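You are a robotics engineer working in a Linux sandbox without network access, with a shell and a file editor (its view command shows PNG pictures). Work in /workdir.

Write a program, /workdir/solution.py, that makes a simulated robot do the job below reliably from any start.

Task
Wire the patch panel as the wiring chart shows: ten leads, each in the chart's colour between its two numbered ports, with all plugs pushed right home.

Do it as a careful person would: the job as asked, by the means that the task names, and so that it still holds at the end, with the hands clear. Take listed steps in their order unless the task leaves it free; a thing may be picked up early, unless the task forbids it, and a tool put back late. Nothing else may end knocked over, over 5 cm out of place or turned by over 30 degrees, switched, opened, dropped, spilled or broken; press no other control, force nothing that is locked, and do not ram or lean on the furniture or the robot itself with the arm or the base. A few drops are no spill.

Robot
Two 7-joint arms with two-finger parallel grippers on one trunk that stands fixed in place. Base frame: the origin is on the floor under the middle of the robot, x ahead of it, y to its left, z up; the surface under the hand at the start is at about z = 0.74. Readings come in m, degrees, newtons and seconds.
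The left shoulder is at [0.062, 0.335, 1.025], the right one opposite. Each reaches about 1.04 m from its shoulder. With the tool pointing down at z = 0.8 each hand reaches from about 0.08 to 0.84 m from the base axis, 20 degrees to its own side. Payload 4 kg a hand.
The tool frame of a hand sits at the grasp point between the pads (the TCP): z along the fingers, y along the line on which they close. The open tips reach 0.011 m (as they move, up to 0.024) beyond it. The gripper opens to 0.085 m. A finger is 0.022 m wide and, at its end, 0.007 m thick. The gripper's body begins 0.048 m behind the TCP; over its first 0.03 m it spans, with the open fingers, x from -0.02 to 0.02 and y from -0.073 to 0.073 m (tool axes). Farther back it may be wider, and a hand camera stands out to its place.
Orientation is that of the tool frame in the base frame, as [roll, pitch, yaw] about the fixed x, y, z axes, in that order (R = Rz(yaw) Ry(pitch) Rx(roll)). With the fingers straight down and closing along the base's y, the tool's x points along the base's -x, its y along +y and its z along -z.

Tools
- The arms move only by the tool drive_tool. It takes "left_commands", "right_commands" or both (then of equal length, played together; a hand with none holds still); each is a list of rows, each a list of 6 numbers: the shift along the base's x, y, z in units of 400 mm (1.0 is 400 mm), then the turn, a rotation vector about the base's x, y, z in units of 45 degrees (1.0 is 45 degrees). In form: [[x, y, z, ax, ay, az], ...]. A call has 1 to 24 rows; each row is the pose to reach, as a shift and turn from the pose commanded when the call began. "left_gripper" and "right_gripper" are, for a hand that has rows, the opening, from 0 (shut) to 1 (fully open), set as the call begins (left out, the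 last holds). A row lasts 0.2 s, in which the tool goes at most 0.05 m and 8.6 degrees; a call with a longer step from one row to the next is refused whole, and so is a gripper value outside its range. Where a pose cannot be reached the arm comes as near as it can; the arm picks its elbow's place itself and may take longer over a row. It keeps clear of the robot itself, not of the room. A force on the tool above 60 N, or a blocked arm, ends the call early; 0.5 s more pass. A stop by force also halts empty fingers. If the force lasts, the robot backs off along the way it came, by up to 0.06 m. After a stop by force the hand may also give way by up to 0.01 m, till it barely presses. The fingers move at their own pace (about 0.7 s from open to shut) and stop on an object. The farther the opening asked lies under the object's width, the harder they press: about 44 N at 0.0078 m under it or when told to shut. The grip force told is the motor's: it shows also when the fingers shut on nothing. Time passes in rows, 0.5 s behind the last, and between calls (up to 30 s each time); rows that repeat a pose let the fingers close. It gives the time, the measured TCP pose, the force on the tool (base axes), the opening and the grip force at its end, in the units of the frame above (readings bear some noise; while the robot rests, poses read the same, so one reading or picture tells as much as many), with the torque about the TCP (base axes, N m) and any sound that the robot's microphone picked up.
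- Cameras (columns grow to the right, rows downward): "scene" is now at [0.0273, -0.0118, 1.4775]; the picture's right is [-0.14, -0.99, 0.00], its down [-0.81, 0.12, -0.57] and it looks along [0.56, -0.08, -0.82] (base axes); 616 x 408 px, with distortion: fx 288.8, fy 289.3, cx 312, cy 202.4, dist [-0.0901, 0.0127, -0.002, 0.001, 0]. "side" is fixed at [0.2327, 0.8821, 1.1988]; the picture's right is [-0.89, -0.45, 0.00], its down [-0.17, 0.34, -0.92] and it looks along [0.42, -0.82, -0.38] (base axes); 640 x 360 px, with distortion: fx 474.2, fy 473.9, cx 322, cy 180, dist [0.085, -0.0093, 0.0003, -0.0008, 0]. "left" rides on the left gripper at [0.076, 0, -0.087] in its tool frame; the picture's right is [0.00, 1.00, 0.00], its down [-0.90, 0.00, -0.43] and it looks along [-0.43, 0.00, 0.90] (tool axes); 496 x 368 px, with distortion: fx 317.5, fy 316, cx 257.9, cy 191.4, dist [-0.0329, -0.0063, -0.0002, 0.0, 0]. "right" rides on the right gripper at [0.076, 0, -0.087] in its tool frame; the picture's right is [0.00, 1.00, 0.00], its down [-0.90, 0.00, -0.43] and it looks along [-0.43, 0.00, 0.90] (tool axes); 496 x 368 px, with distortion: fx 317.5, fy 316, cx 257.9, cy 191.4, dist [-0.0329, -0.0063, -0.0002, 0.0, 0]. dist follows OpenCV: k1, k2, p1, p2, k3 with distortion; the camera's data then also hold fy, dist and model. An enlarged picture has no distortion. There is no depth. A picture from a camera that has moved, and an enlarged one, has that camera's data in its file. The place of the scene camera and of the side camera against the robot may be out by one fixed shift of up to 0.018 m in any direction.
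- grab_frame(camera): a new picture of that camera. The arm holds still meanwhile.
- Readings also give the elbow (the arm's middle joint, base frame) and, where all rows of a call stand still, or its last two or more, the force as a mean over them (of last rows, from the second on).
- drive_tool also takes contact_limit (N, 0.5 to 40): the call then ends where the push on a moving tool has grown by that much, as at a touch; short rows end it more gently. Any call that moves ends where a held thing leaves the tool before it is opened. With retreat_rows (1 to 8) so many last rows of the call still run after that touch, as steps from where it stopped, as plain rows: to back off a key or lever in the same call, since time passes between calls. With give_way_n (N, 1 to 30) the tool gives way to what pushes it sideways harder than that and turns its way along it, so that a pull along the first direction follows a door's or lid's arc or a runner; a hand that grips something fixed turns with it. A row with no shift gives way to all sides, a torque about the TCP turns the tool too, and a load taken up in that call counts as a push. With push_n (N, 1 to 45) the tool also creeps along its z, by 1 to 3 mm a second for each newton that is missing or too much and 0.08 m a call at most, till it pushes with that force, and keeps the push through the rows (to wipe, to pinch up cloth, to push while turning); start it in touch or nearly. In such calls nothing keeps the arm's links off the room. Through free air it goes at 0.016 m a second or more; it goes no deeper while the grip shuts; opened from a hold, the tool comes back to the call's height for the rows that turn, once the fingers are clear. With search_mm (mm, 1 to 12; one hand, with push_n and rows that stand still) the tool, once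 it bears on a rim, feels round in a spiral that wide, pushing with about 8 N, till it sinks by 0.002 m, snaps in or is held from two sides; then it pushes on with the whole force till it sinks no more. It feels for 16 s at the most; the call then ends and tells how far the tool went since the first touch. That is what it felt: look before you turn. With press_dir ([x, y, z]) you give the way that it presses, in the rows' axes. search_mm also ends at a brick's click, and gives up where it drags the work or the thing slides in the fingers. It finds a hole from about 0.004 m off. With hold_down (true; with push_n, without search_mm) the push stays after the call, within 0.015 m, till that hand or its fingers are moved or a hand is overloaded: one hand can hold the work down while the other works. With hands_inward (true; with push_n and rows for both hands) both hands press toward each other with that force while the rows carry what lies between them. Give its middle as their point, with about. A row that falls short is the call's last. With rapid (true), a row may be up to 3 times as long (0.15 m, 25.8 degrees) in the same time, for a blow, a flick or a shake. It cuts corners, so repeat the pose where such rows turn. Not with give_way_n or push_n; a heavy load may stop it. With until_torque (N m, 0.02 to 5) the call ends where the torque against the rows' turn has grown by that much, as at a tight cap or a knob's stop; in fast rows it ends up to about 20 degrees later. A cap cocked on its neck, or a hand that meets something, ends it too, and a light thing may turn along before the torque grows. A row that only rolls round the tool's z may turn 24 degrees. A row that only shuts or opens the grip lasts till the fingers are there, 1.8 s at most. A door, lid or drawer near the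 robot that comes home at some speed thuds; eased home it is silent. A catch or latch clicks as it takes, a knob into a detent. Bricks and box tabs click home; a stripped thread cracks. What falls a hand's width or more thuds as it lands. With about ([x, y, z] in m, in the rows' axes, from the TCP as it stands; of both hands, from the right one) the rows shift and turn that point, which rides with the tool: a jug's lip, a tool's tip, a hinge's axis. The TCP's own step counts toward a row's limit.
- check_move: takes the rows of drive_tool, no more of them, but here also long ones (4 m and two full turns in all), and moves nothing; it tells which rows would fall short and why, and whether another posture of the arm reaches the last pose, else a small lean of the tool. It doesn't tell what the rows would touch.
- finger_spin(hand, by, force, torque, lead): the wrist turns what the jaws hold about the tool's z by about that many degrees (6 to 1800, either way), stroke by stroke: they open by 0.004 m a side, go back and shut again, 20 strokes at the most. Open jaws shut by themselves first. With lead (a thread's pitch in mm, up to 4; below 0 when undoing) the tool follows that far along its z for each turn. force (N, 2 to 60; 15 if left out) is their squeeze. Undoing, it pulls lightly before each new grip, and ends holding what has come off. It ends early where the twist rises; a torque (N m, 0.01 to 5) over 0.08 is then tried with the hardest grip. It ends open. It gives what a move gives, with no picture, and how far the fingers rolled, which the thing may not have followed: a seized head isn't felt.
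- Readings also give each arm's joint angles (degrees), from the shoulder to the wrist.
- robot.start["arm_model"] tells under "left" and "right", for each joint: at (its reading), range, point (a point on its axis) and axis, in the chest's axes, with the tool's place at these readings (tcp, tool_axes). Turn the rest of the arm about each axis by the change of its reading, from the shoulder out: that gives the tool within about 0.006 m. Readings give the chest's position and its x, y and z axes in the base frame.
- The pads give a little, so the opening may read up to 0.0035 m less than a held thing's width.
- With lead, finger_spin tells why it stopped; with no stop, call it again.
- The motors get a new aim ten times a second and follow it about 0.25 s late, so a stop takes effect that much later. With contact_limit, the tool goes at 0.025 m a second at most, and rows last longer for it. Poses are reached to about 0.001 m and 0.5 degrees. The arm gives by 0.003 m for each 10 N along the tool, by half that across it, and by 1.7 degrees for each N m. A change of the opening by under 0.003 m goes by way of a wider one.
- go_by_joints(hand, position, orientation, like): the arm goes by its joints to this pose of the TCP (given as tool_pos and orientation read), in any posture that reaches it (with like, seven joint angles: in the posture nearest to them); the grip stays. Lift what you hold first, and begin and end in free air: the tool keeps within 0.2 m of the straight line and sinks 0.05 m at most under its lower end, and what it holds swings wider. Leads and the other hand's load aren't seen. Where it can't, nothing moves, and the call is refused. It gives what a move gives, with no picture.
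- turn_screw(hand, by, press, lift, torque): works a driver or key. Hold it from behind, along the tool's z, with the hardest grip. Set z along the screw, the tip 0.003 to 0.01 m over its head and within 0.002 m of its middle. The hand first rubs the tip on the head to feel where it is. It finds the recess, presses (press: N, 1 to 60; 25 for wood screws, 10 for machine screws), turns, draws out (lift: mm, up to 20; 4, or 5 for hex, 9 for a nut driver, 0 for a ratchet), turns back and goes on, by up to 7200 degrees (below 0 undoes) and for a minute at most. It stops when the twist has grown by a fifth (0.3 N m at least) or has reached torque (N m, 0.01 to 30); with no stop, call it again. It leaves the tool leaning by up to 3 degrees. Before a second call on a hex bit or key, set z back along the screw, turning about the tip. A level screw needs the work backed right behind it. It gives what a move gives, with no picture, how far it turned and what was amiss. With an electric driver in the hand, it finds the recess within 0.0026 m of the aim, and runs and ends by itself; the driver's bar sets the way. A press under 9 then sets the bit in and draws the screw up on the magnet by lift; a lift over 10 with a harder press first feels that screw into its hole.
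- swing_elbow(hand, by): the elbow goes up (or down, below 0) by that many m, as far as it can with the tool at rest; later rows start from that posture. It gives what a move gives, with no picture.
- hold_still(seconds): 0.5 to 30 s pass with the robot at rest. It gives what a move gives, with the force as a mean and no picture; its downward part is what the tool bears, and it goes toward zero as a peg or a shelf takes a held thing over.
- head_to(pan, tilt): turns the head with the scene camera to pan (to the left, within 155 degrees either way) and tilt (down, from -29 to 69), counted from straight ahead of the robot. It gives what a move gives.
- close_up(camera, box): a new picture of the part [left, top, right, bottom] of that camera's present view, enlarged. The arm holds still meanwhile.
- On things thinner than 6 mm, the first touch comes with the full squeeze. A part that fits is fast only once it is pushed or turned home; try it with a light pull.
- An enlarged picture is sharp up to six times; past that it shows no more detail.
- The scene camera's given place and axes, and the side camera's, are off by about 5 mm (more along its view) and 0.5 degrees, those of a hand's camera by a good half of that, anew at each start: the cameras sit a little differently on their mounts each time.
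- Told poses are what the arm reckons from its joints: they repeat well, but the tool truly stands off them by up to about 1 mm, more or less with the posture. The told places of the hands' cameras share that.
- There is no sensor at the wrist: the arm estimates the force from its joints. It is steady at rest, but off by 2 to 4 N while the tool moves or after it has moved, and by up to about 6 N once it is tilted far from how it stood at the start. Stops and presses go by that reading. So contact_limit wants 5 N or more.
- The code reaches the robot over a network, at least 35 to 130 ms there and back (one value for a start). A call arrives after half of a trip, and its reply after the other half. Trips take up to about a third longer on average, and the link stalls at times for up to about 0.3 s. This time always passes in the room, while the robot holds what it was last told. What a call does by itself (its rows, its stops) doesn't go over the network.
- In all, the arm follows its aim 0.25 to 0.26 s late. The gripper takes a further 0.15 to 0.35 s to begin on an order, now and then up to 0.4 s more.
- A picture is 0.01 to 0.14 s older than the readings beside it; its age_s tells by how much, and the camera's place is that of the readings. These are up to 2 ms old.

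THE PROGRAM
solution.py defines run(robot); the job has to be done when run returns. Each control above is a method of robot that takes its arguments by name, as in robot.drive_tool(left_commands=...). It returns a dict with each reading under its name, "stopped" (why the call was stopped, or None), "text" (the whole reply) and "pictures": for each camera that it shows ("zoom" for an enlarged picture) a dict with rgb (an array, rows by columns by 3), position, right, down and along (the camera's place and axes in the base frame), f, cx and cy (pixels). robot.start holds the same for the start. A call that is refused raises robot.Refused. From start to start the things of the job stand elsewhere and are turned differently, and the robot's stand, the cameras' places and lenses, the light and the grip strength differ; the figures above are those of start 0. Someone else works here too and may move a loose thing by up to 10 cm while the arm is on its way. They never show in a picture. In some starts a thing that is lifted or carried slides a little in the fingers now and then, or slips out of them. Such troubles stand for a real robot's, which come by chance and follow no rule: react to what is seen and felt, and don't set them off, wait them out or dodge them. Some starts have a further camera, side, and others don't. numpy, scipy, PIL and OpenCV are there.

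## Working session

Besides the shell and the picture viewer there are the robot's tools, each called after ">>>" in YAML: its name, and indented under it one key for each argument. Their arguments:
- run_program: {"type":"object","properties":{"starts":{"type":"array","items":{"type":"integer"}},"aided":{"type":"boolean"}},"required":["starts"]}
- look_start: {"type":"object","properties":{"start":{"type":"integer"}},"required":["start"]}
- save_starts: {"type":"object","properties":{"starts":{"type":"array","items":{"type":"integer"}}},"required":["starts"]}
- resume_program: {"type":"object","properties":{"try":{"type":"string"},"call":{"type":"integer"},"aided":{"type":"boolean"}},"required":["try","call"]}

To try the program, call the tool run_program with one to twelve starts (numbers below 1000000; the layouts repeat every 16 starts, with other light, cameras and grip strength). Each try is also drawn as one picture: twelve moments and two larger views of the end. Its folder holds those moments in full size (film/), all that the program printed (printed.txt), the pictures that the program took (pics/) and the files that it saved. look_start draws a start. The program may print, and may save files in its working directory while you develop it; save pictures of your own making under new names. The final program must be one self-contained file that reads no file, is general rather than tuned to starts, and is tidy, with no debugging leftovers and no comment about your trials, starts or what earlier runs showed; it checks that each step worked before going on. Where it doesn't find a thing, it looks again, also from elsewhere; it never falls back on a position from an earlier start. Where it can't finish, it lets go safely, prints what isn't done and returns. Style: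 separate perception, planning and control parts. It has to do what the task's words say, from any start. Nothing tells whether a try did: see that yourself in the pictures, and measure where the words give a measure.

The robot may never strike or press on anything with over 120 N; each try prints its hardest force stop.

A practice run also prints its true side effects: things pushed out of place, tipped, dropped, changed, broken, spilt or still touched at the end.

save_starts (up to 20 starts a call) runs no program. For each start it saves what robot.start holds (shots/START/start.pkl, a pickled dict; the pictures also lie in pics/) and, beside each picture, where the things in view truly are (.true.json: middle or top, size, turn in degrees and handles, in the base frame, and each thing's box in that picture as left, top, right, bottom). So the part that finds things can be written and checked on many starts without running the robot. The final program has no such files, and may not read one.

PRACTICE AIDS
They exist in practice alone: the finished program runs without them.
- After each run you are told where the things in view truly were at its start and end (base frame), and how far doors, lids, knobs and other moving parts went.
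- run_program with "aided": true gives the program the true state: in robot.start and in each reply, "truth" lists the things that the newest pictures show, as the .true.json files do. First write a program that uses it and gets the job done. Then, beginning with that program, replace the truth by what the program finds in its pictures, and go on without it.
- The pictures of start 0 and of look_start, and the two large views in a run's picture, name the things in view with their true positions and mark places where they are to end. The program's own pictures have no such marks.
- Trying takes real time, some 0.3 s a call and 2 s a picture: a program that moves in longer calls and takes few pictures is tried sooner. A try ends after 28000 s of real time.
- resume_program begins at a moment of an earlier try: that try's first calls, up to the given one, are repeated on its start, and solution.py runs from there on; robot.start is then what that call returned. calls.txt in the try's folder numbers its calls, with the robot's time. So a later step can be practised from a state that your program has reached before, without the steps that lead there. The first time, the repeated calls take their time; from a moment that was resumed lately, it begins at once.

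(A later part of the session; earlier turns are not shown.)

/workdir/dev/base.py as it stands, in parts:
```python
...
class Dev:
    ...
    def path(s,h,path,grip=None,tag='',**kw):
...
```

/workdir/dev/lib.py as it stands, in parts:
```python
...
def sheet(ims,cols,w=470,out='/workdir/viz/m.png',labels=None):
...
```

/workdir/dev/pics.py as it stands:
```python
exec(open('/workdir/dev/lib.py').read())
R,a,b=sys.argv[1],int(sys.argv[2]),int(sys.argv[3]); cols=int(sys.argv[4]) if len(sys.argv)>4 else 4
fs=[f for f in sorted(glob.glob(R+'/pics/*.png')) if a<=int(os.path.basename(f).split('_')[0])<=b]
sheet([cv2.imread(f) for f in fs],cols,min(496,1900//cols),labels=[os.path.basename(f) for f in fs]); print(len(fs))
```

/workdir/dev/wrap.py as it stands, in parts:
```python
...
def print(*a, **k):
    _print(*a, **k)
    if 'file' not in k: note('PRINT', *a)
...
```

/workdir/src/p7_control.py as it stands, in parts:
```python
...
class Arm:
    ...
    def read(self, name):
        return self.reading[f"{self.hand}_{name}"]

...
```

>>> run_program:
  starts: [208,209,210,212,214,216,218,219,220,222,223,211]

```text
start 208: the program ran to its end; ended at 1126 s after 665 calls; force stops 0; side effects: none; picture: runs/022_start208/film.png
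truly, at the start (base frame, m): red patch lead middle [0.598, -0.266, 0.743]; red plug middle [0.744, -0.276, 0.746], turned -97.0 degrees; red plug middle [0.454, -0.24, 0.746], turned -97.0 degrees; blue patch lead middle [0.638, 0.359, 0.743]; blue plug middle [0.781, 0.387, 0.746], turned -76.0 degrees; blue plug middle [0.498, 0.316, 0.746], turned -76.0 degrees; yellow patch lead middle [0.577, -0.495, 0.743]; yellow plug middle [0.723, -0.488, 0.746], turned -91.0 degrees; yellow plug middle [0.431, -0.485, 0.746], turned -91.0 degrees; black patch lead middle [0.597, 0.213, 0.743]; black plug middle [0.743, 0.215, 0.746], turned -86.0 degrees; black plug middle [0.452, 0.194, 0.746], turned -86.0 degrees; green patch lead middle [0.542, -0.364, 0.744]; green plug middle [0.662, -0.299, 0.746], turned -47.0 degrees; green plug middle [0.403, -0.351, 0.746], turned -103.0 degrees; red patch lead middle [0.649, 0.433, 0.743]
truly, at the end (base frame, m): red patch lead middle [0.584, -0.019, 0.859]; red plug middle [0.533, -0.036, 0.797], turned -168.0 degrees; red plug middle [0.623, -0.068, 0.797], turned -22.0 degrees; blue patch lead middle [0.592, 0.072, 0.851]; blue plug middle [0.533, 0.092, 0.797], turned 59.0 degrees; blue plug middle [0.623, 0.124, 0.797], turned -162.0 degrees; yellow patch lead middle [0.588, 0.035, 0.842]; yellow plug middle [0.623, 0.092, 0.797], turned 68.0 degrees; yellow plug middle [0.533, 0.06, 0.797], turned -176.0 degrees; black patch lead middle [0.588, -0.011, 0.845]; black plug middle [0.533, 0.028, 0.797], turned 65.0 degrees; black plug middle [0.623, 0.028, 0.797], turned -162.0 degrees; green patch lead middle [0.582, -0.126, 0.852]; green plug middle [0.533, -0.164, 0.797], turned 142.0 degrees; green plug middle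 [0.623, -0.164, 0.797], turned -36.0 degrees; red patch lead middle [0.593, 0.103, 0.85]
All ten leads are wired and pushed home.

start 209: the program ran to its end; ended at 1858 s after 1026 calls; force stops 0; side effects: none; picture: runs/022_start209/film.png
truly, at the start (base frame, m): red patch lead middle [0.553, -0.12, 0.743]; red plug middle [0.699, -0.122, 0.746], turned -94.0 degrees; red plug middle [0.408, -0.101, 0.746], turned -94.0 degrees; blue patch lead middle [0.622, 0.474, 0.743]; blue plug middle [0.767, 0.456, 0.746], turned -94.0 degrees; blue plug middle [0.476, 0.475, 0.746], turned -94.0 degrees; yellow patch lead middle [0.595, -0.334, 0.743]; yellow plug middle [0.74, -0.32, 0.746], turned -88.0 degrees; yellow plug middle [0.449, -0.332, 0.746], turned -88.0 degrees; black patch lead middle [0.557, 0.364, 0.743]; black plug middle [0.704, 0.36, 0.746], turned -88.0 degrees; black plug middle [0.412, 0.351, 0.746], turned -88.0 degrees; green patch lead middle [0.588, -0.223, 0.743]; green plug middle [0.734, -0.216, 0.746], turned -90.0 degrees; green plug middle [0.442, -0.215, 0.746], turned -90.0 degrees; red patch lead middle [0.659, 0.575, 0.743]
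truly, at the end (base frame, m): red patch lead middle [0.583, 0.13, 0.859]; red plug middle [0.533, 0.114, 0.797], turned -179.0 degrees; red plug middle [0.623, 0.082, 0.797], turned -21.0 degrees; blue patch lead middle [0.574, 0.021, 0.802]; blue plug middle [0.623, 0.018, 0.797], turned 72.0 degrees; blue plug middle [0.478, -0.034, 0.756], turned -138.0 degrees; yellow patch lead middle [0.591, 0.185, 0.844]; yellow plug middle [0.623, 0.242, 0.797], turned 57.0 degrees; yellow plug middle [0.533, 0.21, 0.797], turned -162.0 degrees; black patch lead middle [0.587, 0.139, 0.845]; black plug middle [0.533, 0.178, 0.797], turned 64.0 degrees; black plug middle [0.623, 0.178, 0.797], turned -162.0 degrees; green patch lead middle [0.582, 0.024, 0.852]; green plug middle [0.533, -0.014, 0.797], turned 126.0 degrees; green plug middle [0.623, -0.014, 0.797], turned -20.0 degrees; red patch lead middle [0.591, 0.252, 0.851]
blue lead, TESTER 10 to FIXTURE 9: the free plug cannot be taken where it lies, so the lead is laid anew
blue lead, TESTER 10 to FIXTURE 9: the free plug cannot be taken where it lies, so the lead is laid anew
blue lead, TESTER 10 to FIXTURE 9: the free plug cannot be taken where it lies, so the lead is laid anew
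blue lead, TESTER 10 to FIXTURE 9: the free plug cannot be taken where it lies, so the lead is laid anew
blue lead, TESTER 10 to FIXTURE 9: the free plug cannot be taken where it lies, so the lead is laid anew
blue lead, TESTER 10 to FIXTURE 9: the free plug cannot be taken where it lies, so the lead is laid anew
blue lead, TESTER 10 to FIXTURE 9: the free plug cannot be taken where it lies, so the lead is laid anew
blue lead, TESTER 10 to FIXTURE 9: the free plug cannot be taken where it lies, so the lead is laid anew
blue lead, TESTER 10 to FIXTURE 9: the free plug cannot be taken where it lies, so the lead is laid anew
blue lead, TESTER 10 to FIXTURE 9: the free plug cannot be taken where it lies, so the lead is laid anew
blue lead, TESTER 10 to FIXTURE 9: the free plug cannot be taken where it lies, so the lead is laid anew
Not done: blue lead, TESTER 10 to FIXTURE 9.

start 210: the program ran to its end; ended at 1111 s after 664 calls; force stops 0; side effects: none; picture: runs/022_start210/film.png
truly, at the start (base frame, m): red patch lead middle [0.535, -0.177, 0.743]; red plug middle [0.68, -0.162, 0.746], turned -92.0 degrees; red plug middle [0.39, -0.169, 0.746], turned -97.0 degrees; blue patch lead middle [0.541, 0.423, 0.743]; blue plug middle [0.687, 0.409, 0.746], turned -93.0 degrees; blue plug middle [0.395, 0.422, 0.746], turned -93.0 degrees; yellow patch lead middle [0.556, -0.341, 0.743]; yellow plug middle [0.702, -0.336, 0.746], turned -91.0 degrees; yellow plug middle [0.41, -0.33, 0.746], turned -91.0 degrees; black patch lead middle [0.605, 0.373, 0.743]; black plug middle [0.751, 0.374, 0.746], turned -89.0 degrees; black plug middle [0.461, 0.358, 0.746], turned -93.0 degrees; green patch lead middle [0.501, -0.266, 0.743];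 green plug middle [0.647, -0.254, 0.746], turned -88.0 degrees; green plug middle [0.355, -0.262, 0.746], turned -88.0 degrees; red patch lead middle [0.554, 0.52, 0.743]
truly, at the end (base frame, m): red patch lead middle [0.527, 0.075, 0.865]; red plug middle [0.483, 0.064, 0.797], turned -117.0 degrees; red plug middle [0.573, 0.032, 0.797], turned -22.0 degrees; blue patch lead middle [0.543, 0.171, 0.848]; blue plug middle [0.483, 0.192, 0.797], turned 57.0 degrees; blue plug middle [0.573, 0.224, 0.797], turned -157.0 degrees; yellow patch lead middle [0.539, 0.139, 0.836]; yellow plug middle [0.573, 0.192, 0.797], turned 19.0 degrees; yellow plug middle [0.483, 0.16, 0.797], turned -56.0 degrees; black patch lead middle [0.536, 0.089, 0.846]; black plug middle [0.483, 0.128, 0.797], turned 60.0 degrees; black plug middle [0.573, 0.128, 0.797], turned -175.0 degrees; green patch lead middle [0.534, -0.025, 0.849]; green plug middle [0.483, -0.064, 0.797], turned 121.0 degrees; green plug middle [0.573, -0.064, 0.797], turned -21.0 degrees; red patch lead middle [0.541, 0.203, 0.851]
All ten leads are wired and pushed home.

start 212: the program ran to its end; ended at 1050 s after 659 calls; force stops 0; side effects: none; picture: runs/022_start212/film.png
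truly, at the start (base frame, m): red patch lead middle [0.632, -0.128, 0.743]; red plug middle [0.778, -0.127, 0.746], turned -93.0 degrees; red plug middle [0.487, -0.112, 0.746], turned -93.0 degrees; blue patch lead middle [0.628, 0.526, 0.745]; blue plug middle [0.775, 0.529, 0.746], turned 84.0 degrees; blue plug middle [0.482, 0.515, 0.746], turned 102.0 degrees; yellow patch lead middle [0.622, -0.338, 0.743]; yellow plug middle [0.765, -0.369, 0.746], turned -106.0 degrees; yellow plug middle [0.484, -0.291, 0.746], turned -106.0 degrees; black patch lead middle [0.568, 0.389, 0.743]; black plug middle [0.714, 0.384, 0.746], turned -89.0 degrees; black plug middle [0.423, 0.377, 0.746], turned -89.0 degrees; green patch lead middle [0.578, -0.208, 0.743]; green plug middle [0.724, -0.204, 0.746], turned -92.0 degrees; green plug middle [0.432, -0.195, 0.746], turned -92.0 degrees; red patch lead middle [0.585, 0.569, 0.743]
truly, at the end (base frame, m): red patch lead middle [0.585, 0.131, 0.856]; red plug middle [0.533, 0.114, 0.797], turned 169.0 degrees; red plug middle [0.623, 0.082, 0.797], turned -22.0 degrees; blue patch lead middle [0.583, 0.229, 0.861]; blue plug middle [0.533, 0.242, 0.797], turned -160.0 degrees; blue plug middle [0.623, 0.274, 0.797], turned 38.0 degrees; yellow patch lead middle [0.588, 0.185, 0.842]; yellow plug middle [0.623, 0.242, 0.797], turned 71.0 degrees; yellow plug middle [0.533, 0.21, 0.797], turned 178.0 degrees; black patch lead middle [0.587, 0.139, 0.845]; black plug middle [0.533, 0.178, 0.797], turned 63.0 degrees; black plug middle [0.623, 0.178, 0.797], turned -161.0 degrees; green patch lead middle [0.583, 0.024, 0.85]; green plug middle [0.533, -0.014, 0.797], turned 122.0 degrees; green plug middle [0.623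, -0.014, 0.797], turned -20.0 degrees; red patch lead middle [0.591, 0.254, 0.853]
All ten leads are wired and pushed home.

start 214: the program ran to its end; ended at 1042 s after 649 calls; force stops 0; side effects: none; picture: runs/022_start214/film.png
truly, at the start (base frame, m): red patch lead middle [0.579, -0.26, 0.743]; red plug middle [0.724, -0.273, 0.746], turned -98.0 degrees; red plug middle [0.436, -0.23, 0.746], turned -98.0 degrees; blue patch lead middle [0.557, 0.316, 0.743]; blue plug middle [0.703, 0.309, 0.746], turned -90.0 degrees; blue plug middle [0.411, 0.307, 0.746], turned -90.0 degrees; yellow patch lead middle [0.62, -0.474, 0.743]; yellow plug middle [0.764, -0.451, 0.746], turned -84.0 degrees; yellow plug middle [0.474, -0.481, 0.746], turned -84.0 degrees; black patch lead middle [0.572, 0.214, 0.743]; black plug middle [0.718, 0.22, 0.746], turned -85.0 degrees; black plug middle [0.428, 0.192, 0.746], turned -85.0 degrees; green patch lead middle [0.576, -0.36, 0.743]; green plug middle [0.722, -0.355, 0.746], turned -92.0 degrees; green plug middle [0.431, -0.347, 0.746], turned -92.0 degrees; red patch lead middle [0.574, 0.43, 0.743]
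truly, at the end (base frame, m): red patch lead middle [0.576, -0.021, 0.861]; red plug middle [0.533, -0.036, 0.797], turned -126.0 degrees; red plug middle [0.623, -0.068, 0.797], turned -20.0 degrees; blue patch lead middle [0.588, -0.074, 0.839]; blue plug middle [0.623, -0.132, 0.797], turned 122.0 degrees; blue plug middle [0.533, -0.1, 0.797], turned -21.0 degrees; yellow patch lead middle [0.585, -0.157, 0.848]; yellow plug middle [0.533, -0.196, 0.797], turned 120.0 degrees; yellow plug middle [0.623, -0.196, 0.797], turned -22.0 degrees; black patch lead middle [0.587, -0.011, 0.846]; black plug middle [0.533, 0.028, 0.797], turned 54.0 degrees; black plug middle [0.623, 0.028, 0.797], turned -158.0 degrees; green patch lead middle [0.583, -0.125, 0.852]; green plug middle [0.533, -0.164, 0.797], turned 122.0 degrees; green plug middle [0.623, -0.164, 0.797], turned -18.0 degrees; red patch lead middle [0.592, 0.103, 0.851]
All ten leads are wired and pushed home.

start 216: the program ran to its end; ended at 1054 s after 659 calls; force stops 0; side effects: none; picture: runs/022_start216/film.png
truly, at the start (base frame, m): red patch lead middle [0.526, -0.072, 0.743]; red plug middle [0.672, -0.068, 0.746], turned -92.0 degrees; red plug middle [0.381, -0.058, 0.746], turned -92.0 degrees; blue patch lead middle [0.526, 0.52, 0.743]; blue plug middle [0.672, 0.516, 0.746], turned -88.0 degrees; blue plug middle [0.38, 0.508, 0.746], turned -88.0 degrees; yellow patch lead middle [0.573, -0.253, 0.743]; yellow plug middle [0.719, -0.246, 0.746], turned -90.0 degrees; yellow plug middle [0.427, -0.244, 0.746], turned -90.0 degrees; black patch lead middle [0.514, 0.429, 0.743]; black plug middle [0.66, 0.439, 0.746], turned -83.0 degrees; black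 plug middle [0.37, 0.403, 0.746], turned -83.0 degrees; green patch lead middle [0.54, -0.164, 0.743]; green plug middle [0.685, -0.147, 0.746], turned -87.0 degrees; green plug middle [0.393, -0.164, 0.746], turned -87.0 degrees; red patch lead middle [0.525, 0.641, 0.743]
truly, at the end (base frame, m): red patch lead middle [0.532, 0.184, 0.825]; red plug middle [0.483, 0.164, 0.797], turned 130.0 degrees; red plug middle [0.573, 0.132, 0.797], turned -19.0 degrees; blue patch lead middle [0.543, 0.272, 0.851]; blue plug middle [0.483, 0.292, 0.797], turned 58.0 degrees; blue plug middle [0.573, 0.324, 0.797], turned -158.0 degrees; yellow patch lead middle [0.539, 0.236, 0.844]; yellow plug middle [0.573, 0.292, 0.797], turned 69.0 degrees; yellow plug middle [0.483, 0.26, 0.797], turned -173.0 degrees; black patch lead middle [0.53, 0.189, 0.836]; black plug middle [0.483, 0.228, 0.797], turned 80.0 degrees; black plug middle [0.573, 0.228, 0.797], turned -162.0 degrees; green patch lead middle [0.533, 0.074, 0.852]; green plug middle [0.483, 0.036, 0.797], turned 122.0 degrees; green plug middle [0.573, 0.036, 0.797], turned -18.0 degrees; red patch lead middle [0.54, 0.303, 0.852]
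All ten leads are wired and pushed home.

start 218: the program ran to its end; ended at 1044 s after 647 calls; force stops 0; side effects: none; picture: runs/022_start218/film.png
truly, at the start (base frame, m): red patch lead middle [0.605, -0.109, 0.743]; red plug middle [0.751, -0.098, 0.746], turned -89.0 degrees; red plug middle [0.459, -0.102, 0.746], turned -89.0 degrees; blue patch lead middle [0.594, 0.473, 0.743]; blue plug middle [0.74, 0.46, 0.746], turned -92.0 degrees; blue plug middle [0.448, 0.47, 0.746], turned -92.0 degrees; yellow patch lead middle [0.606, -0.331, 0.743]; yellow plug middle [0.752, -0.341, 0.746], turned -97.0 degrees; yellow plug middle [0.462, -0.306, 0.746], turned -97.0 degrees; black patch lead middle [0.64, 0.379, 0.743]; black plug middle [0.786, 0.377, 0.746], turned -87.0 degrees; black plug middle [0.495, 0.364, 0.746], turned -87.0 degrees; green patch lead middle [0.638, -0.142, 0.743]; green plug middle [0.784, -0.134, 0.746], turned -90.0 degrees; green plug middle [0.492, -0.134, 0.746], turned -90.0 degrees; red patch lead middle [0.684, 0.596, 0.743]
truly, at the end (base frame, m): red patch lead middle [0.628, 0.124, 0.866]; red plug middle [0.583, 0.114, 0.797], turned -126.0 degrees; red plug middle [0.673, 0.082, 0.797], turned -18.0 degrees; blue patch lead middle [0.634, 0.076, 0.838]; blue plug middle [0.673, 0.018, 0.797], turned 125.0 degrees; blue plug middle [0.583, 0.05, 0.797], turned -39.0 degrees; yellow patch lead middle [0.636, 0.184, 0.841]; yellow plug middle [0.673, 0.242, 0.797], turned 67.0 degrees; yellow plug middle [0.583, 0.21, 0.797], turned 164.0 degrees; black patch lead middle [0.634, 0.138, 0.834]; black plug middle [0.583, 0.178, 0.797], turned 66.0 degrees; black plug middle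 [0.673, 0.178, 0.797], turned -163.0 degrees; green patch lead middle [0.633, 0.024, 0.851]; green plug middle [0.583, -0.014, 0.797], turned 125.0 degrees; green plug middle [0.673, -0.014, 0.797], turned -21.0 degrees; red patch lead middle [0.641, 0.253, 0.851]
All ten leads are wired and pushed home.

start 219: the program ran to its end; ended at 1106 s after 684 calls; force stops 0; side effects: none; picture: runs/022_start219/film.png
truly, at the start (base frame, m): red patch lead middle [0.443, -0.216, 0.743]; red plug middle [0.589, -0.227, 0.746], turned -98.0 degrees; red plug middle [0.3, -0.188, 0.746], turned -98.0 degrees; blue patch lead middle [0.494, 0.379, 0.743]; blue plug middle [0.64, 0.369, 0.746], turned -91.0 degrees; blue plug middle [0.348, 0.373, 0.746], turned -91.0 degrees; yellow patch lead middle [0.509, -0.446, 0.743]; yellow plug middle [0.651, -0.41, 0.746], turned -79.0 degrees; yellow plug middle [0.364, -0.466, 0.746], turned -79.0 degrees; black patch lead middle [0.554, 0.316, 0.743]; black plug middle [0.699, 0.333, 0.746], turned -80.0 degrees; black plug middle [0.411, 0.282, 0.746], turned -80.0 degrees; green patch lead middle [0.551, -0.323, 0.743]; green plug middle [0.697, -0.332, 0.746], turned -96.0 degrees; green plug middle [0.407, -0.297, 0.746], turned -97.0 degrees; red patch lead middle [0.477, 0.505, 0.743]
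truly, at the end (base frame, m): red patch lead middle [0.479, 0.034, 0.855]; red plug middle [0.433, 0.014, 0.797], turned -165.0 degrees; red plug middle [0.523, -0.018, 0.797], turned -21.0 degrees; blue patch lead middle [0.493, 0.122, 0.85]; blue plug middle [0.433, 0.142, 0.797], turned 57.0 degrees; blue plug middle [0.523, 0.174, 0.797], turned -157.0 degrees; yellow patch lead middle [0.481, -0.104, 0.842]; yellow plug middle [0.433, -0.146, 0.797], turned 145.0 degrees; yellow plug middle [0.523, -0.146, 0.797], turned -19.0 degrees; black patch lead middle [0.486, 0.038, 0.846]; black plug middle [0.433, 0.078, 0.797], turned 55.0 degrees; black plug middle [0.523, 0.078, 0.797], turned -165.0 degrees; green patch lead middle [0.481, -0.076, 0.852]; green plug middle [0.433, -0.114, 0.797], turned 124.0 degrees; green plug middle [0.523, -0.114, 0.797], turned -16.0 degrees; red patch lead middle [0.49, 0.153, 0.852]
All ten leads are wired and pushed home.

start 220: the program ran to its end; ended at 1057 s after 661 calls; force stops 0; side effects: none; picture: runs/022_start220/film.png
truly, at the start (base frame, m): red patch lead middle [0.513, -0.075, 0.743]; red plug middle [0.659, -0.065, 0.746], turned -89.0 degrees; red plug middle [0.367, -0.068, 0.746], turned -89.0 degrees; blue patch lead middle [0.497, 0.526, 0.743]; blue plug middle [0.644, 0.525, 0.746], turned -87.0 degrees; blue plug middle [0.352, 0.51, 0.746], turned -87.0 degrees; yellow patch lead middle [0.563, -0.256, 0.743]; yellow plug middle [0.709, -0.259, 0.746], turned -94.0 degrees; yellow plug middle [0.418, -0.236, 0.746], turned -95.0 degrees; black patch lead middle [0.509, 0.404, 0.743]; black plug middle [0.654, 0.423, 0.746], turned -79.0 degrees; black plug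 middle [0.367, 0.368, 0.746], turned -79.0 degrees; green patch lead middle [0.538, -0.165, 0.743]; green plug middle [0.684, -0.167, 0.746], turned -94.0 degrees; green plug middle [0.393, -0.146, 0.746], turned -94.0 degrees; red patch lead middle [0.609, 0.639, 0.743]
truly, at the end (base frame, m): red patch lead middle [0.534, 0.183, 0.854]; red plug middle [0.483, 0.164, 0.797], turned 178.0 degrees; red plug middle [0.573, 0.132, 0.797], turned -22.0 degrees; blue patch lead middle [0.542, 0.124, 0.844]; blue plug middle [0.573, 0.068, 0.797], turned 128.0 degrees; blue plug middle [0.483, 0.1, 0.797], turned -40.0 degrees; yellow patch lead middle [0.531, 0.046, 0.844]; yellow plug middle [0.483, 0.004, 0.797], turned 116.0 degrees; yellow plug middle [0.573, 0.004, 0.797], turned -18.0 degrees; black patch lead middle [0.534, 0.188, 0.839]; black plug middle [0.483, 0.228, 0.797], turned 50.0 degrees; black plug middle [0.573, 0.228, 0.797], turned -160.0 degrees; green patch lead middle [0.533, 0.074, 0.853]; green plug middle [0.483, 0.036, 0.797], turned 123.0 degrees; green plug middle [0.573, 0.036, 0.797], turned -21.0 degrees; red patch lead middle [0.541, 0.303, 0.852]
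All ten leads are wired and pushed home.

start 222: the program ran to its end; ended at 1122 s after 674 calls; force stops 0; side effects: none; picture: runs/022_start222/film.png
truly, at the start (base frame, m): red patch lead middle [0.537, -0.079, 0.743]; red plug middle [0.683, -0.072, 0.746], turned -91.0 degrees; red plug middle [0.391, -0.069, 0.746], turned -91.0 degrees; blue patch lead middle [0.641, 0.504, 0.743]; blue plug middle [0.786, 0.482, 0.746], turned -95.0 degrees; blue plug middle [0.495, 0.51, 0.746], turned -95.0 degrees; yellow patch lead middle [0.557, -0.282, 0.743]; yellow plug middle [0.699, -0.25, 0.746], turned -81.0 degrees; yellow plug middle [0.411, -0.298, 0.746], turned -81.0 degrees; black patch lead middle [0.605, 0.405, 0.744]; black plug middle [0.751, 0.407, 0.746], turned -86.0 degrees; black plug middle [0.46, 0.385, 0.746], turned -85.0 degrees; green patch lead middle [0.577, -0.17, 0.743]; green plug middle [0.724, -0.167, 0.746], turned -92.0 degrees; green plug middle [0.432, -0.157, 0.746], turned -92.0 degrees; red patch lead middle [0.623, 0.65, 0.743]
truly, at the end (base frame, m): red patch lead middle [0.566, 0.167, 0.827]; red plug middle [0.533, 0.164, 0.797], turned 165.0 degrees; red plug middle [0.623, 0.132, 0.797], turned -20.0 degrees; blue patch lead middle [0.592, 0.273, 0.851]; blue plug middle [0.533, 0.292, 0.797], turned 58.0 degrees; blue plug middle [0.623, 0.324, 0.797], turned -161.0 degrees; yellow patch lead middle [0.58, 0.046, 0.845]; yellow plug middle [0.533, 0.004, 0.797], turned 139.0 degrees; yellow plug middle [0.623, 0.004, 0.797], turned -22.0 degrees; black patch lead middle [0.573, 0.194, 0.849]; black plug middle [0.533, 0.228, 0.797], turned 64.0 degrees; black plug middle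 [0.623, 0.228, 0.797], turned -161.0 degrees; green patch lead middle [0.583, 0.074, 0.853]; green plug middle [0.533, 0.036, 0.797], turned 124.0 degrees; green plug middle [0.623, 0.036, 0.797], turned -21.0 degrees; red patch lead middle [0.59, 0.303, 0.852]
All ten leads are wired and pushed home.

start 223: the program ran to its end; ended at 1032 s after 638 calls; force stops 0; side effects: none; picture: runs/022_start223/film.png
truly, at the start (base frame, m): red patch lead middle [0.566, -0.08, 0.743]; red plug middle [0.712, -0.076, 0.746], turned -92.0 degrees; red plug middle [0.421, -0.066, 0.746], turned -92.0 degrees; blue patch lead middle [0.655, 0.513, 0.743]; blue plug middle [0.799, 0.488, 0.746], turned -97.0 degrees; blue plug middle [0.509, 0.522, 0.746], turned -97.0 degrees; yellow patch lead middle [0.535, -0.293, 0.743]; yellow plug middle [0.677, -0.328, 0.746], turned -107.0 degrees; yellow plug middle [0.398, -0.243, 0.746], turned -107.0 degrees; black patch lead middle [0.655, 0.455, 0.743]; black plug middle [0.8, 0.441, 0.746], turned -95.0 degrees; black plug middle [0.509, 0.46, 0.746], turned -102.0 degrees; green patch lead middle [0.662, -0.145, 0.744]; green plug middle [0.802, -0.099, 0.746], turned -79.0 degrees; green plug middle [0.528, -0.204, 0.749], turned -58.0 degrees; red patch lead middle [0.653, 0.605, 0.743]
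truly, at the end (base frame, m): red patch lead middle [0.584, 0.181, 0.858]; red plug middle [0.533, 0.164, 0.797], turned 177.0 degrees; red plug middle [0.623, 0.132, 0.797], turned -19.0 degrees; blue patch lead middle [0.598, 0.122, 0.843]; blue plug middle [0.623, 0.068, 0.797], turned 119.0 degrees; blue plug middle [0.533, 0.1, 0.797], turned -60.0 degrees; yellow patch lead middle [0.591, 0.236, 0.843]; yellow plug middle [0.623, 0.292, 0.797], turned 66.0 degrees; yellow plug middle [0.533, 0.26, 0.797], turned -143.0 degrees; black patch lead middle [0.584, 0.19, 0.85]; black plug middle [0.533, 0.228, 0.797], turned 68.0 degrees; black plug middle [0.623, 0.228, 0.797], turned -164.0 degrees; green patch lead middle [0.581, 0.067, 0.86]; green plug middle [0.533, 0.036, 0.797], turned -21.0 degrees; green plug middle [0.623, 0.036, 0.797], turned 143.0 degrees; red patch lead middle [0.591, 0.304, 0.852]
All ten leads are wired and pushed home.

start 211: the program ran to its end; ended at 1080 s after 641 calls; force stops 0; side effects: none; picture: runs/022_start211/film.png
truly, at the start (base frame, m): red patch lead middle [0.518, -0.152, 0.743]; red plug middle [0.662, -0.176, 0.746], turned -102.0 degrees; red plug middle [0.381, -0.104, 0.746], turned -109.0 degrees; blue patch lead middle [0.563, 0.426, 0.743]; blue plug middle [0.708, 0.409, 0.746], turned -93.0 degrees; blue plug middle [0.417, 0.426, 0.746], turned -93.0 degrees; yellow patch lead middle [0.554, -0.352, 0.743]; yellow plug middle [0.7, -0.355, 0.746], turned -94.0 degrees; yellow plug middle [0.409, -0.333, 0.746], turned -94.0 degrees; black patch lead middle [0.584, 0.348, 0.743]; black plug middle [0.729, 0.335, 0.746], turned -92.0 degrees; black plug middle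 [0.438, 0.34, 0.746], turned -87.0 degrees; green patch lead middle [0.605, -0.278, 0.743]; green plug middle [0.751, -0.264, 0.746], turned -88.0 degrees; green plug middle [0.459, -0.276, 0.746], turned -88.0 degrees; red patch lead middle [0.581, 0.549, 0.743]
truly, at the end (base frame, m): red patch lead middle [0.534, 0.082, 0.856]; red plug middle [0.483, 0.064, 0.797], turned 179.0 degrees; red plug middle [0.573, 0.032, 0.797], turned -22.0 degrees; blue patch lead middle [0.544, 0.019, 0.843]; blue plug middle [0.573, -0.032, 0.797], turned -108.0 degrees; blue plug middle [0.483, 0.0, 0.797], turned -136.0 degrees; yellow patch lead middle [0.54, 0.136, 0.84]; yellow plug middle [0.573, 0.192, 0.797], turned 47.0 degrees; yellow plug middle [0.483, 0.16, 0.797], turned -104.0 degrees; black patch lead middle [0.534, 0.088, 0.839]; black plug middle [0.483, 0.128, 0.797], turned 68.0 degrees; black plug middle [0.573, 0.128, 0.797], turned -162.0 degrees; green patch lead middle [0.533, -0.026, 0.854]; green plug middle [0.483, -0.064, 0.797], turned 125.0 degrees; green plug middle [0.573, -0.064, 0.797], turned -19.0 degrees; red patch lead middle [0.541, 0.203, 0.851]
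All ten leads are wired and pushed home.
```

```bash
cd /workdir; cp solution.py /tmp/sol_022.py; ls runs/022_start209/pics/*.png | xargs -n1 basename | sort -n | awk -F_ '$1>170 && $1<330' | tr '\n' ' '; python3 dev/pics.py runs/022_start209 180 290 5
```

```text
173_zoom.png 175_zoom.png 181_right.png 183_zoom.png 185_zoom.png 196_zoom.png 204_zoom.png 211_zoom.png 217_right.png 219_zoom.png 221_zoom.png 229_zoom.png 236_zoom.png 244_zoom.png 246_zoom.png 251_right.png 255_right.png 259_left.png 261_zoom.png 263_zoom.png 283_right.png 286_zoom.png 288_zoom.png 304_right.png 308_zoom.png 310_zoom.png 323_zoom.png 21
```

View /workdir/viz/m.png

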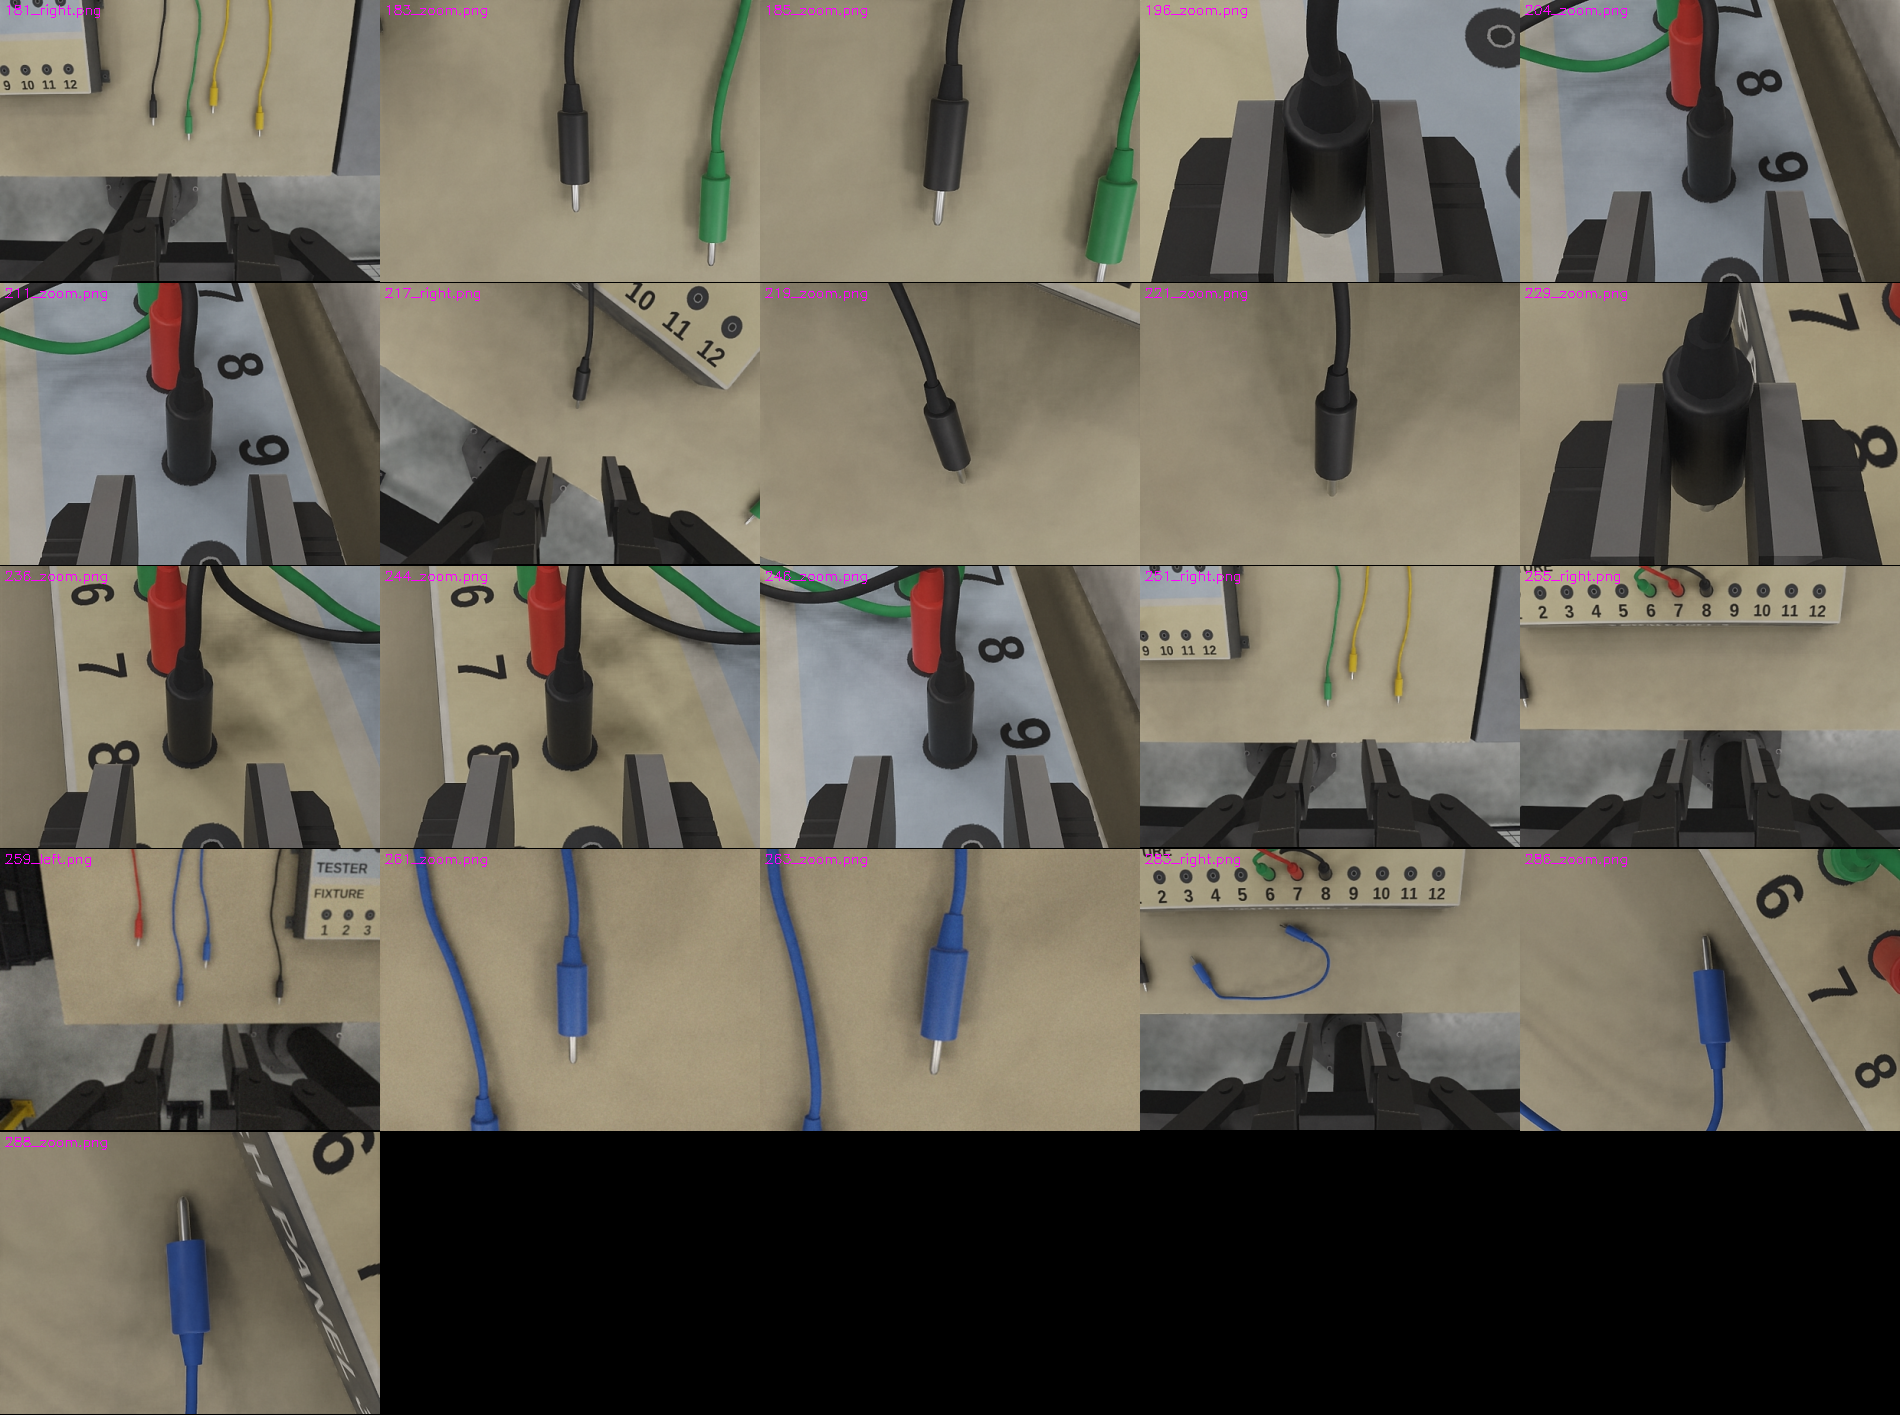

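```bash
cd /workdir; cat > /tmp/t.py <<'E'
exec(open('/workdir/dev/lib.py').read())
key=lambda f:int(os.path.basename(f).split('_')[0])
R='runs/022_start209'
fs=[f for f in sorted(glob.glob(R+'/pics/*.png'),key=key) if 300<=key(f)<=420]
print([key(f) for f in fs])
fs=[f for f in fs if 'zoom' not in f or key(f) in (308,310) ][:9]
ims=[cv2.imread(f) for f in fs]; lab=[os.path.basename(f) for f in fs]
# staged leads as first seen in the other starts
sheet(ims,3,496,labels=lab)
E
python3 /tmp/t.py
```

```text
[304, 308, 310, 323, 330, 336, 340, 342, 346, 357, 364, 370, 374, 376, 380, 391, 398, 403, 408, 410, 414]
```

View /workdir/viz/m.png

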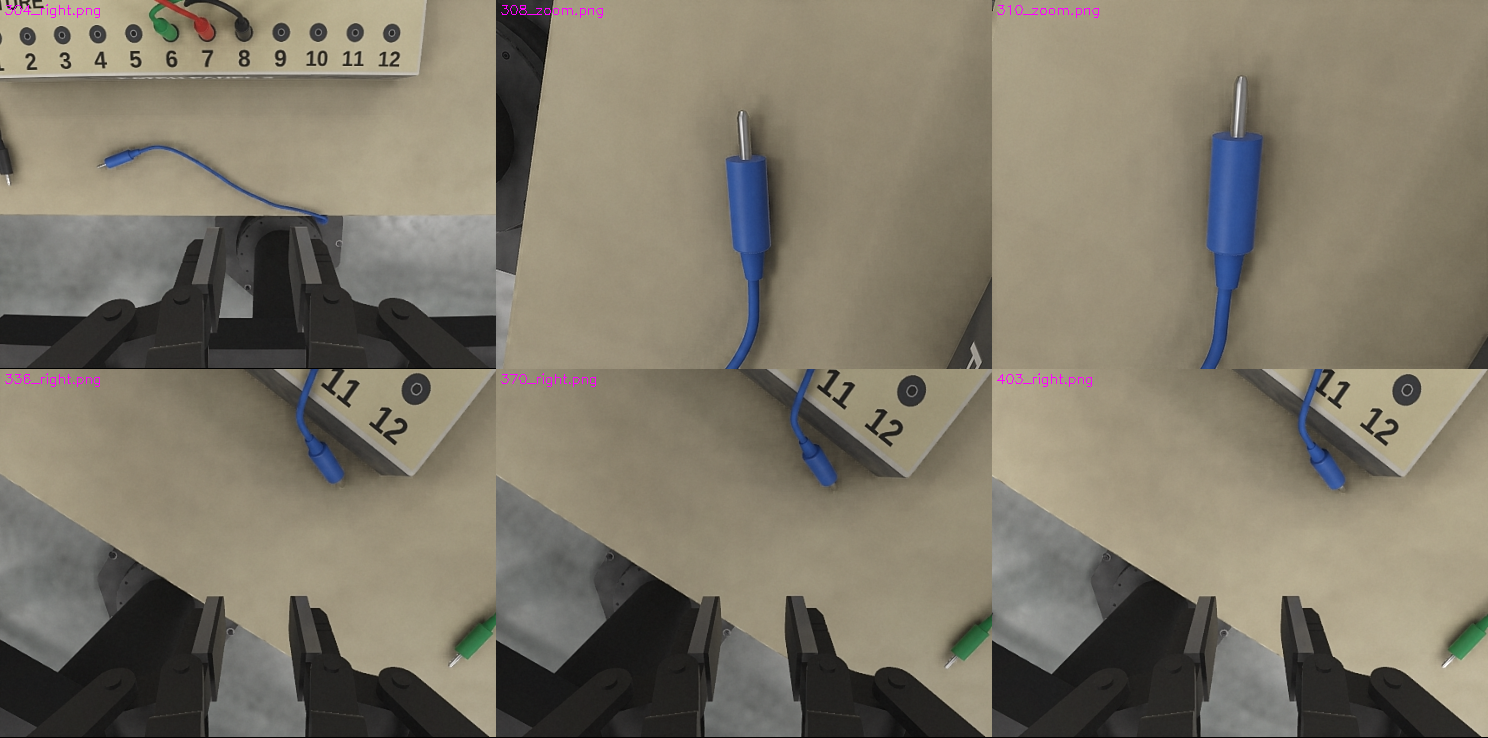

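```bash
cd /workdir; cat > /tmp/t.py <<'E'
exec(open('/workdir/dev/lib.py').read())
key=lambda f:int(os.path.basename(f).split('_')[0])
ims=[];lab=[]
for R in sorted(glob.glob('runs/022_*')):
    fs=[f for f in sorted(glob.glob(R+'/pics/*.png'),key=key) if 'scene' not in f and key(f)>60]
    cams=[(f,os.path.basename(f).split('_')[1][:-4]) for f in fs if 'zoom' not in f]
    n=0
    for (a,ca),(b,cb),(c,cc) in zip(cams,cams[1:],cams[2:]):
        if ca==cc!=cb and key(c)-key(b)<40:
            ims.append(cv2.imread(c)[:250]); lab.append(R[-3:]+' '+os.path.basename(c))
o=[]
for im,l in zip(ims,lab):
    im=cv2.resize(im,(310,156),interpolation=cv2.INTER_AREA); cv2.putText(im,l,(3,150),0,0.4,(255,0,255),1); o.append(im)
while len(o)%5: o.append(o[0]*0)
cv2.imwrite('viz/m.png',np.vstack([np.hstack(o[i:i+5]) for i in range(0,len(o),5)]))
E
python3 /tmp/t.py
```

```text
(no output)
```

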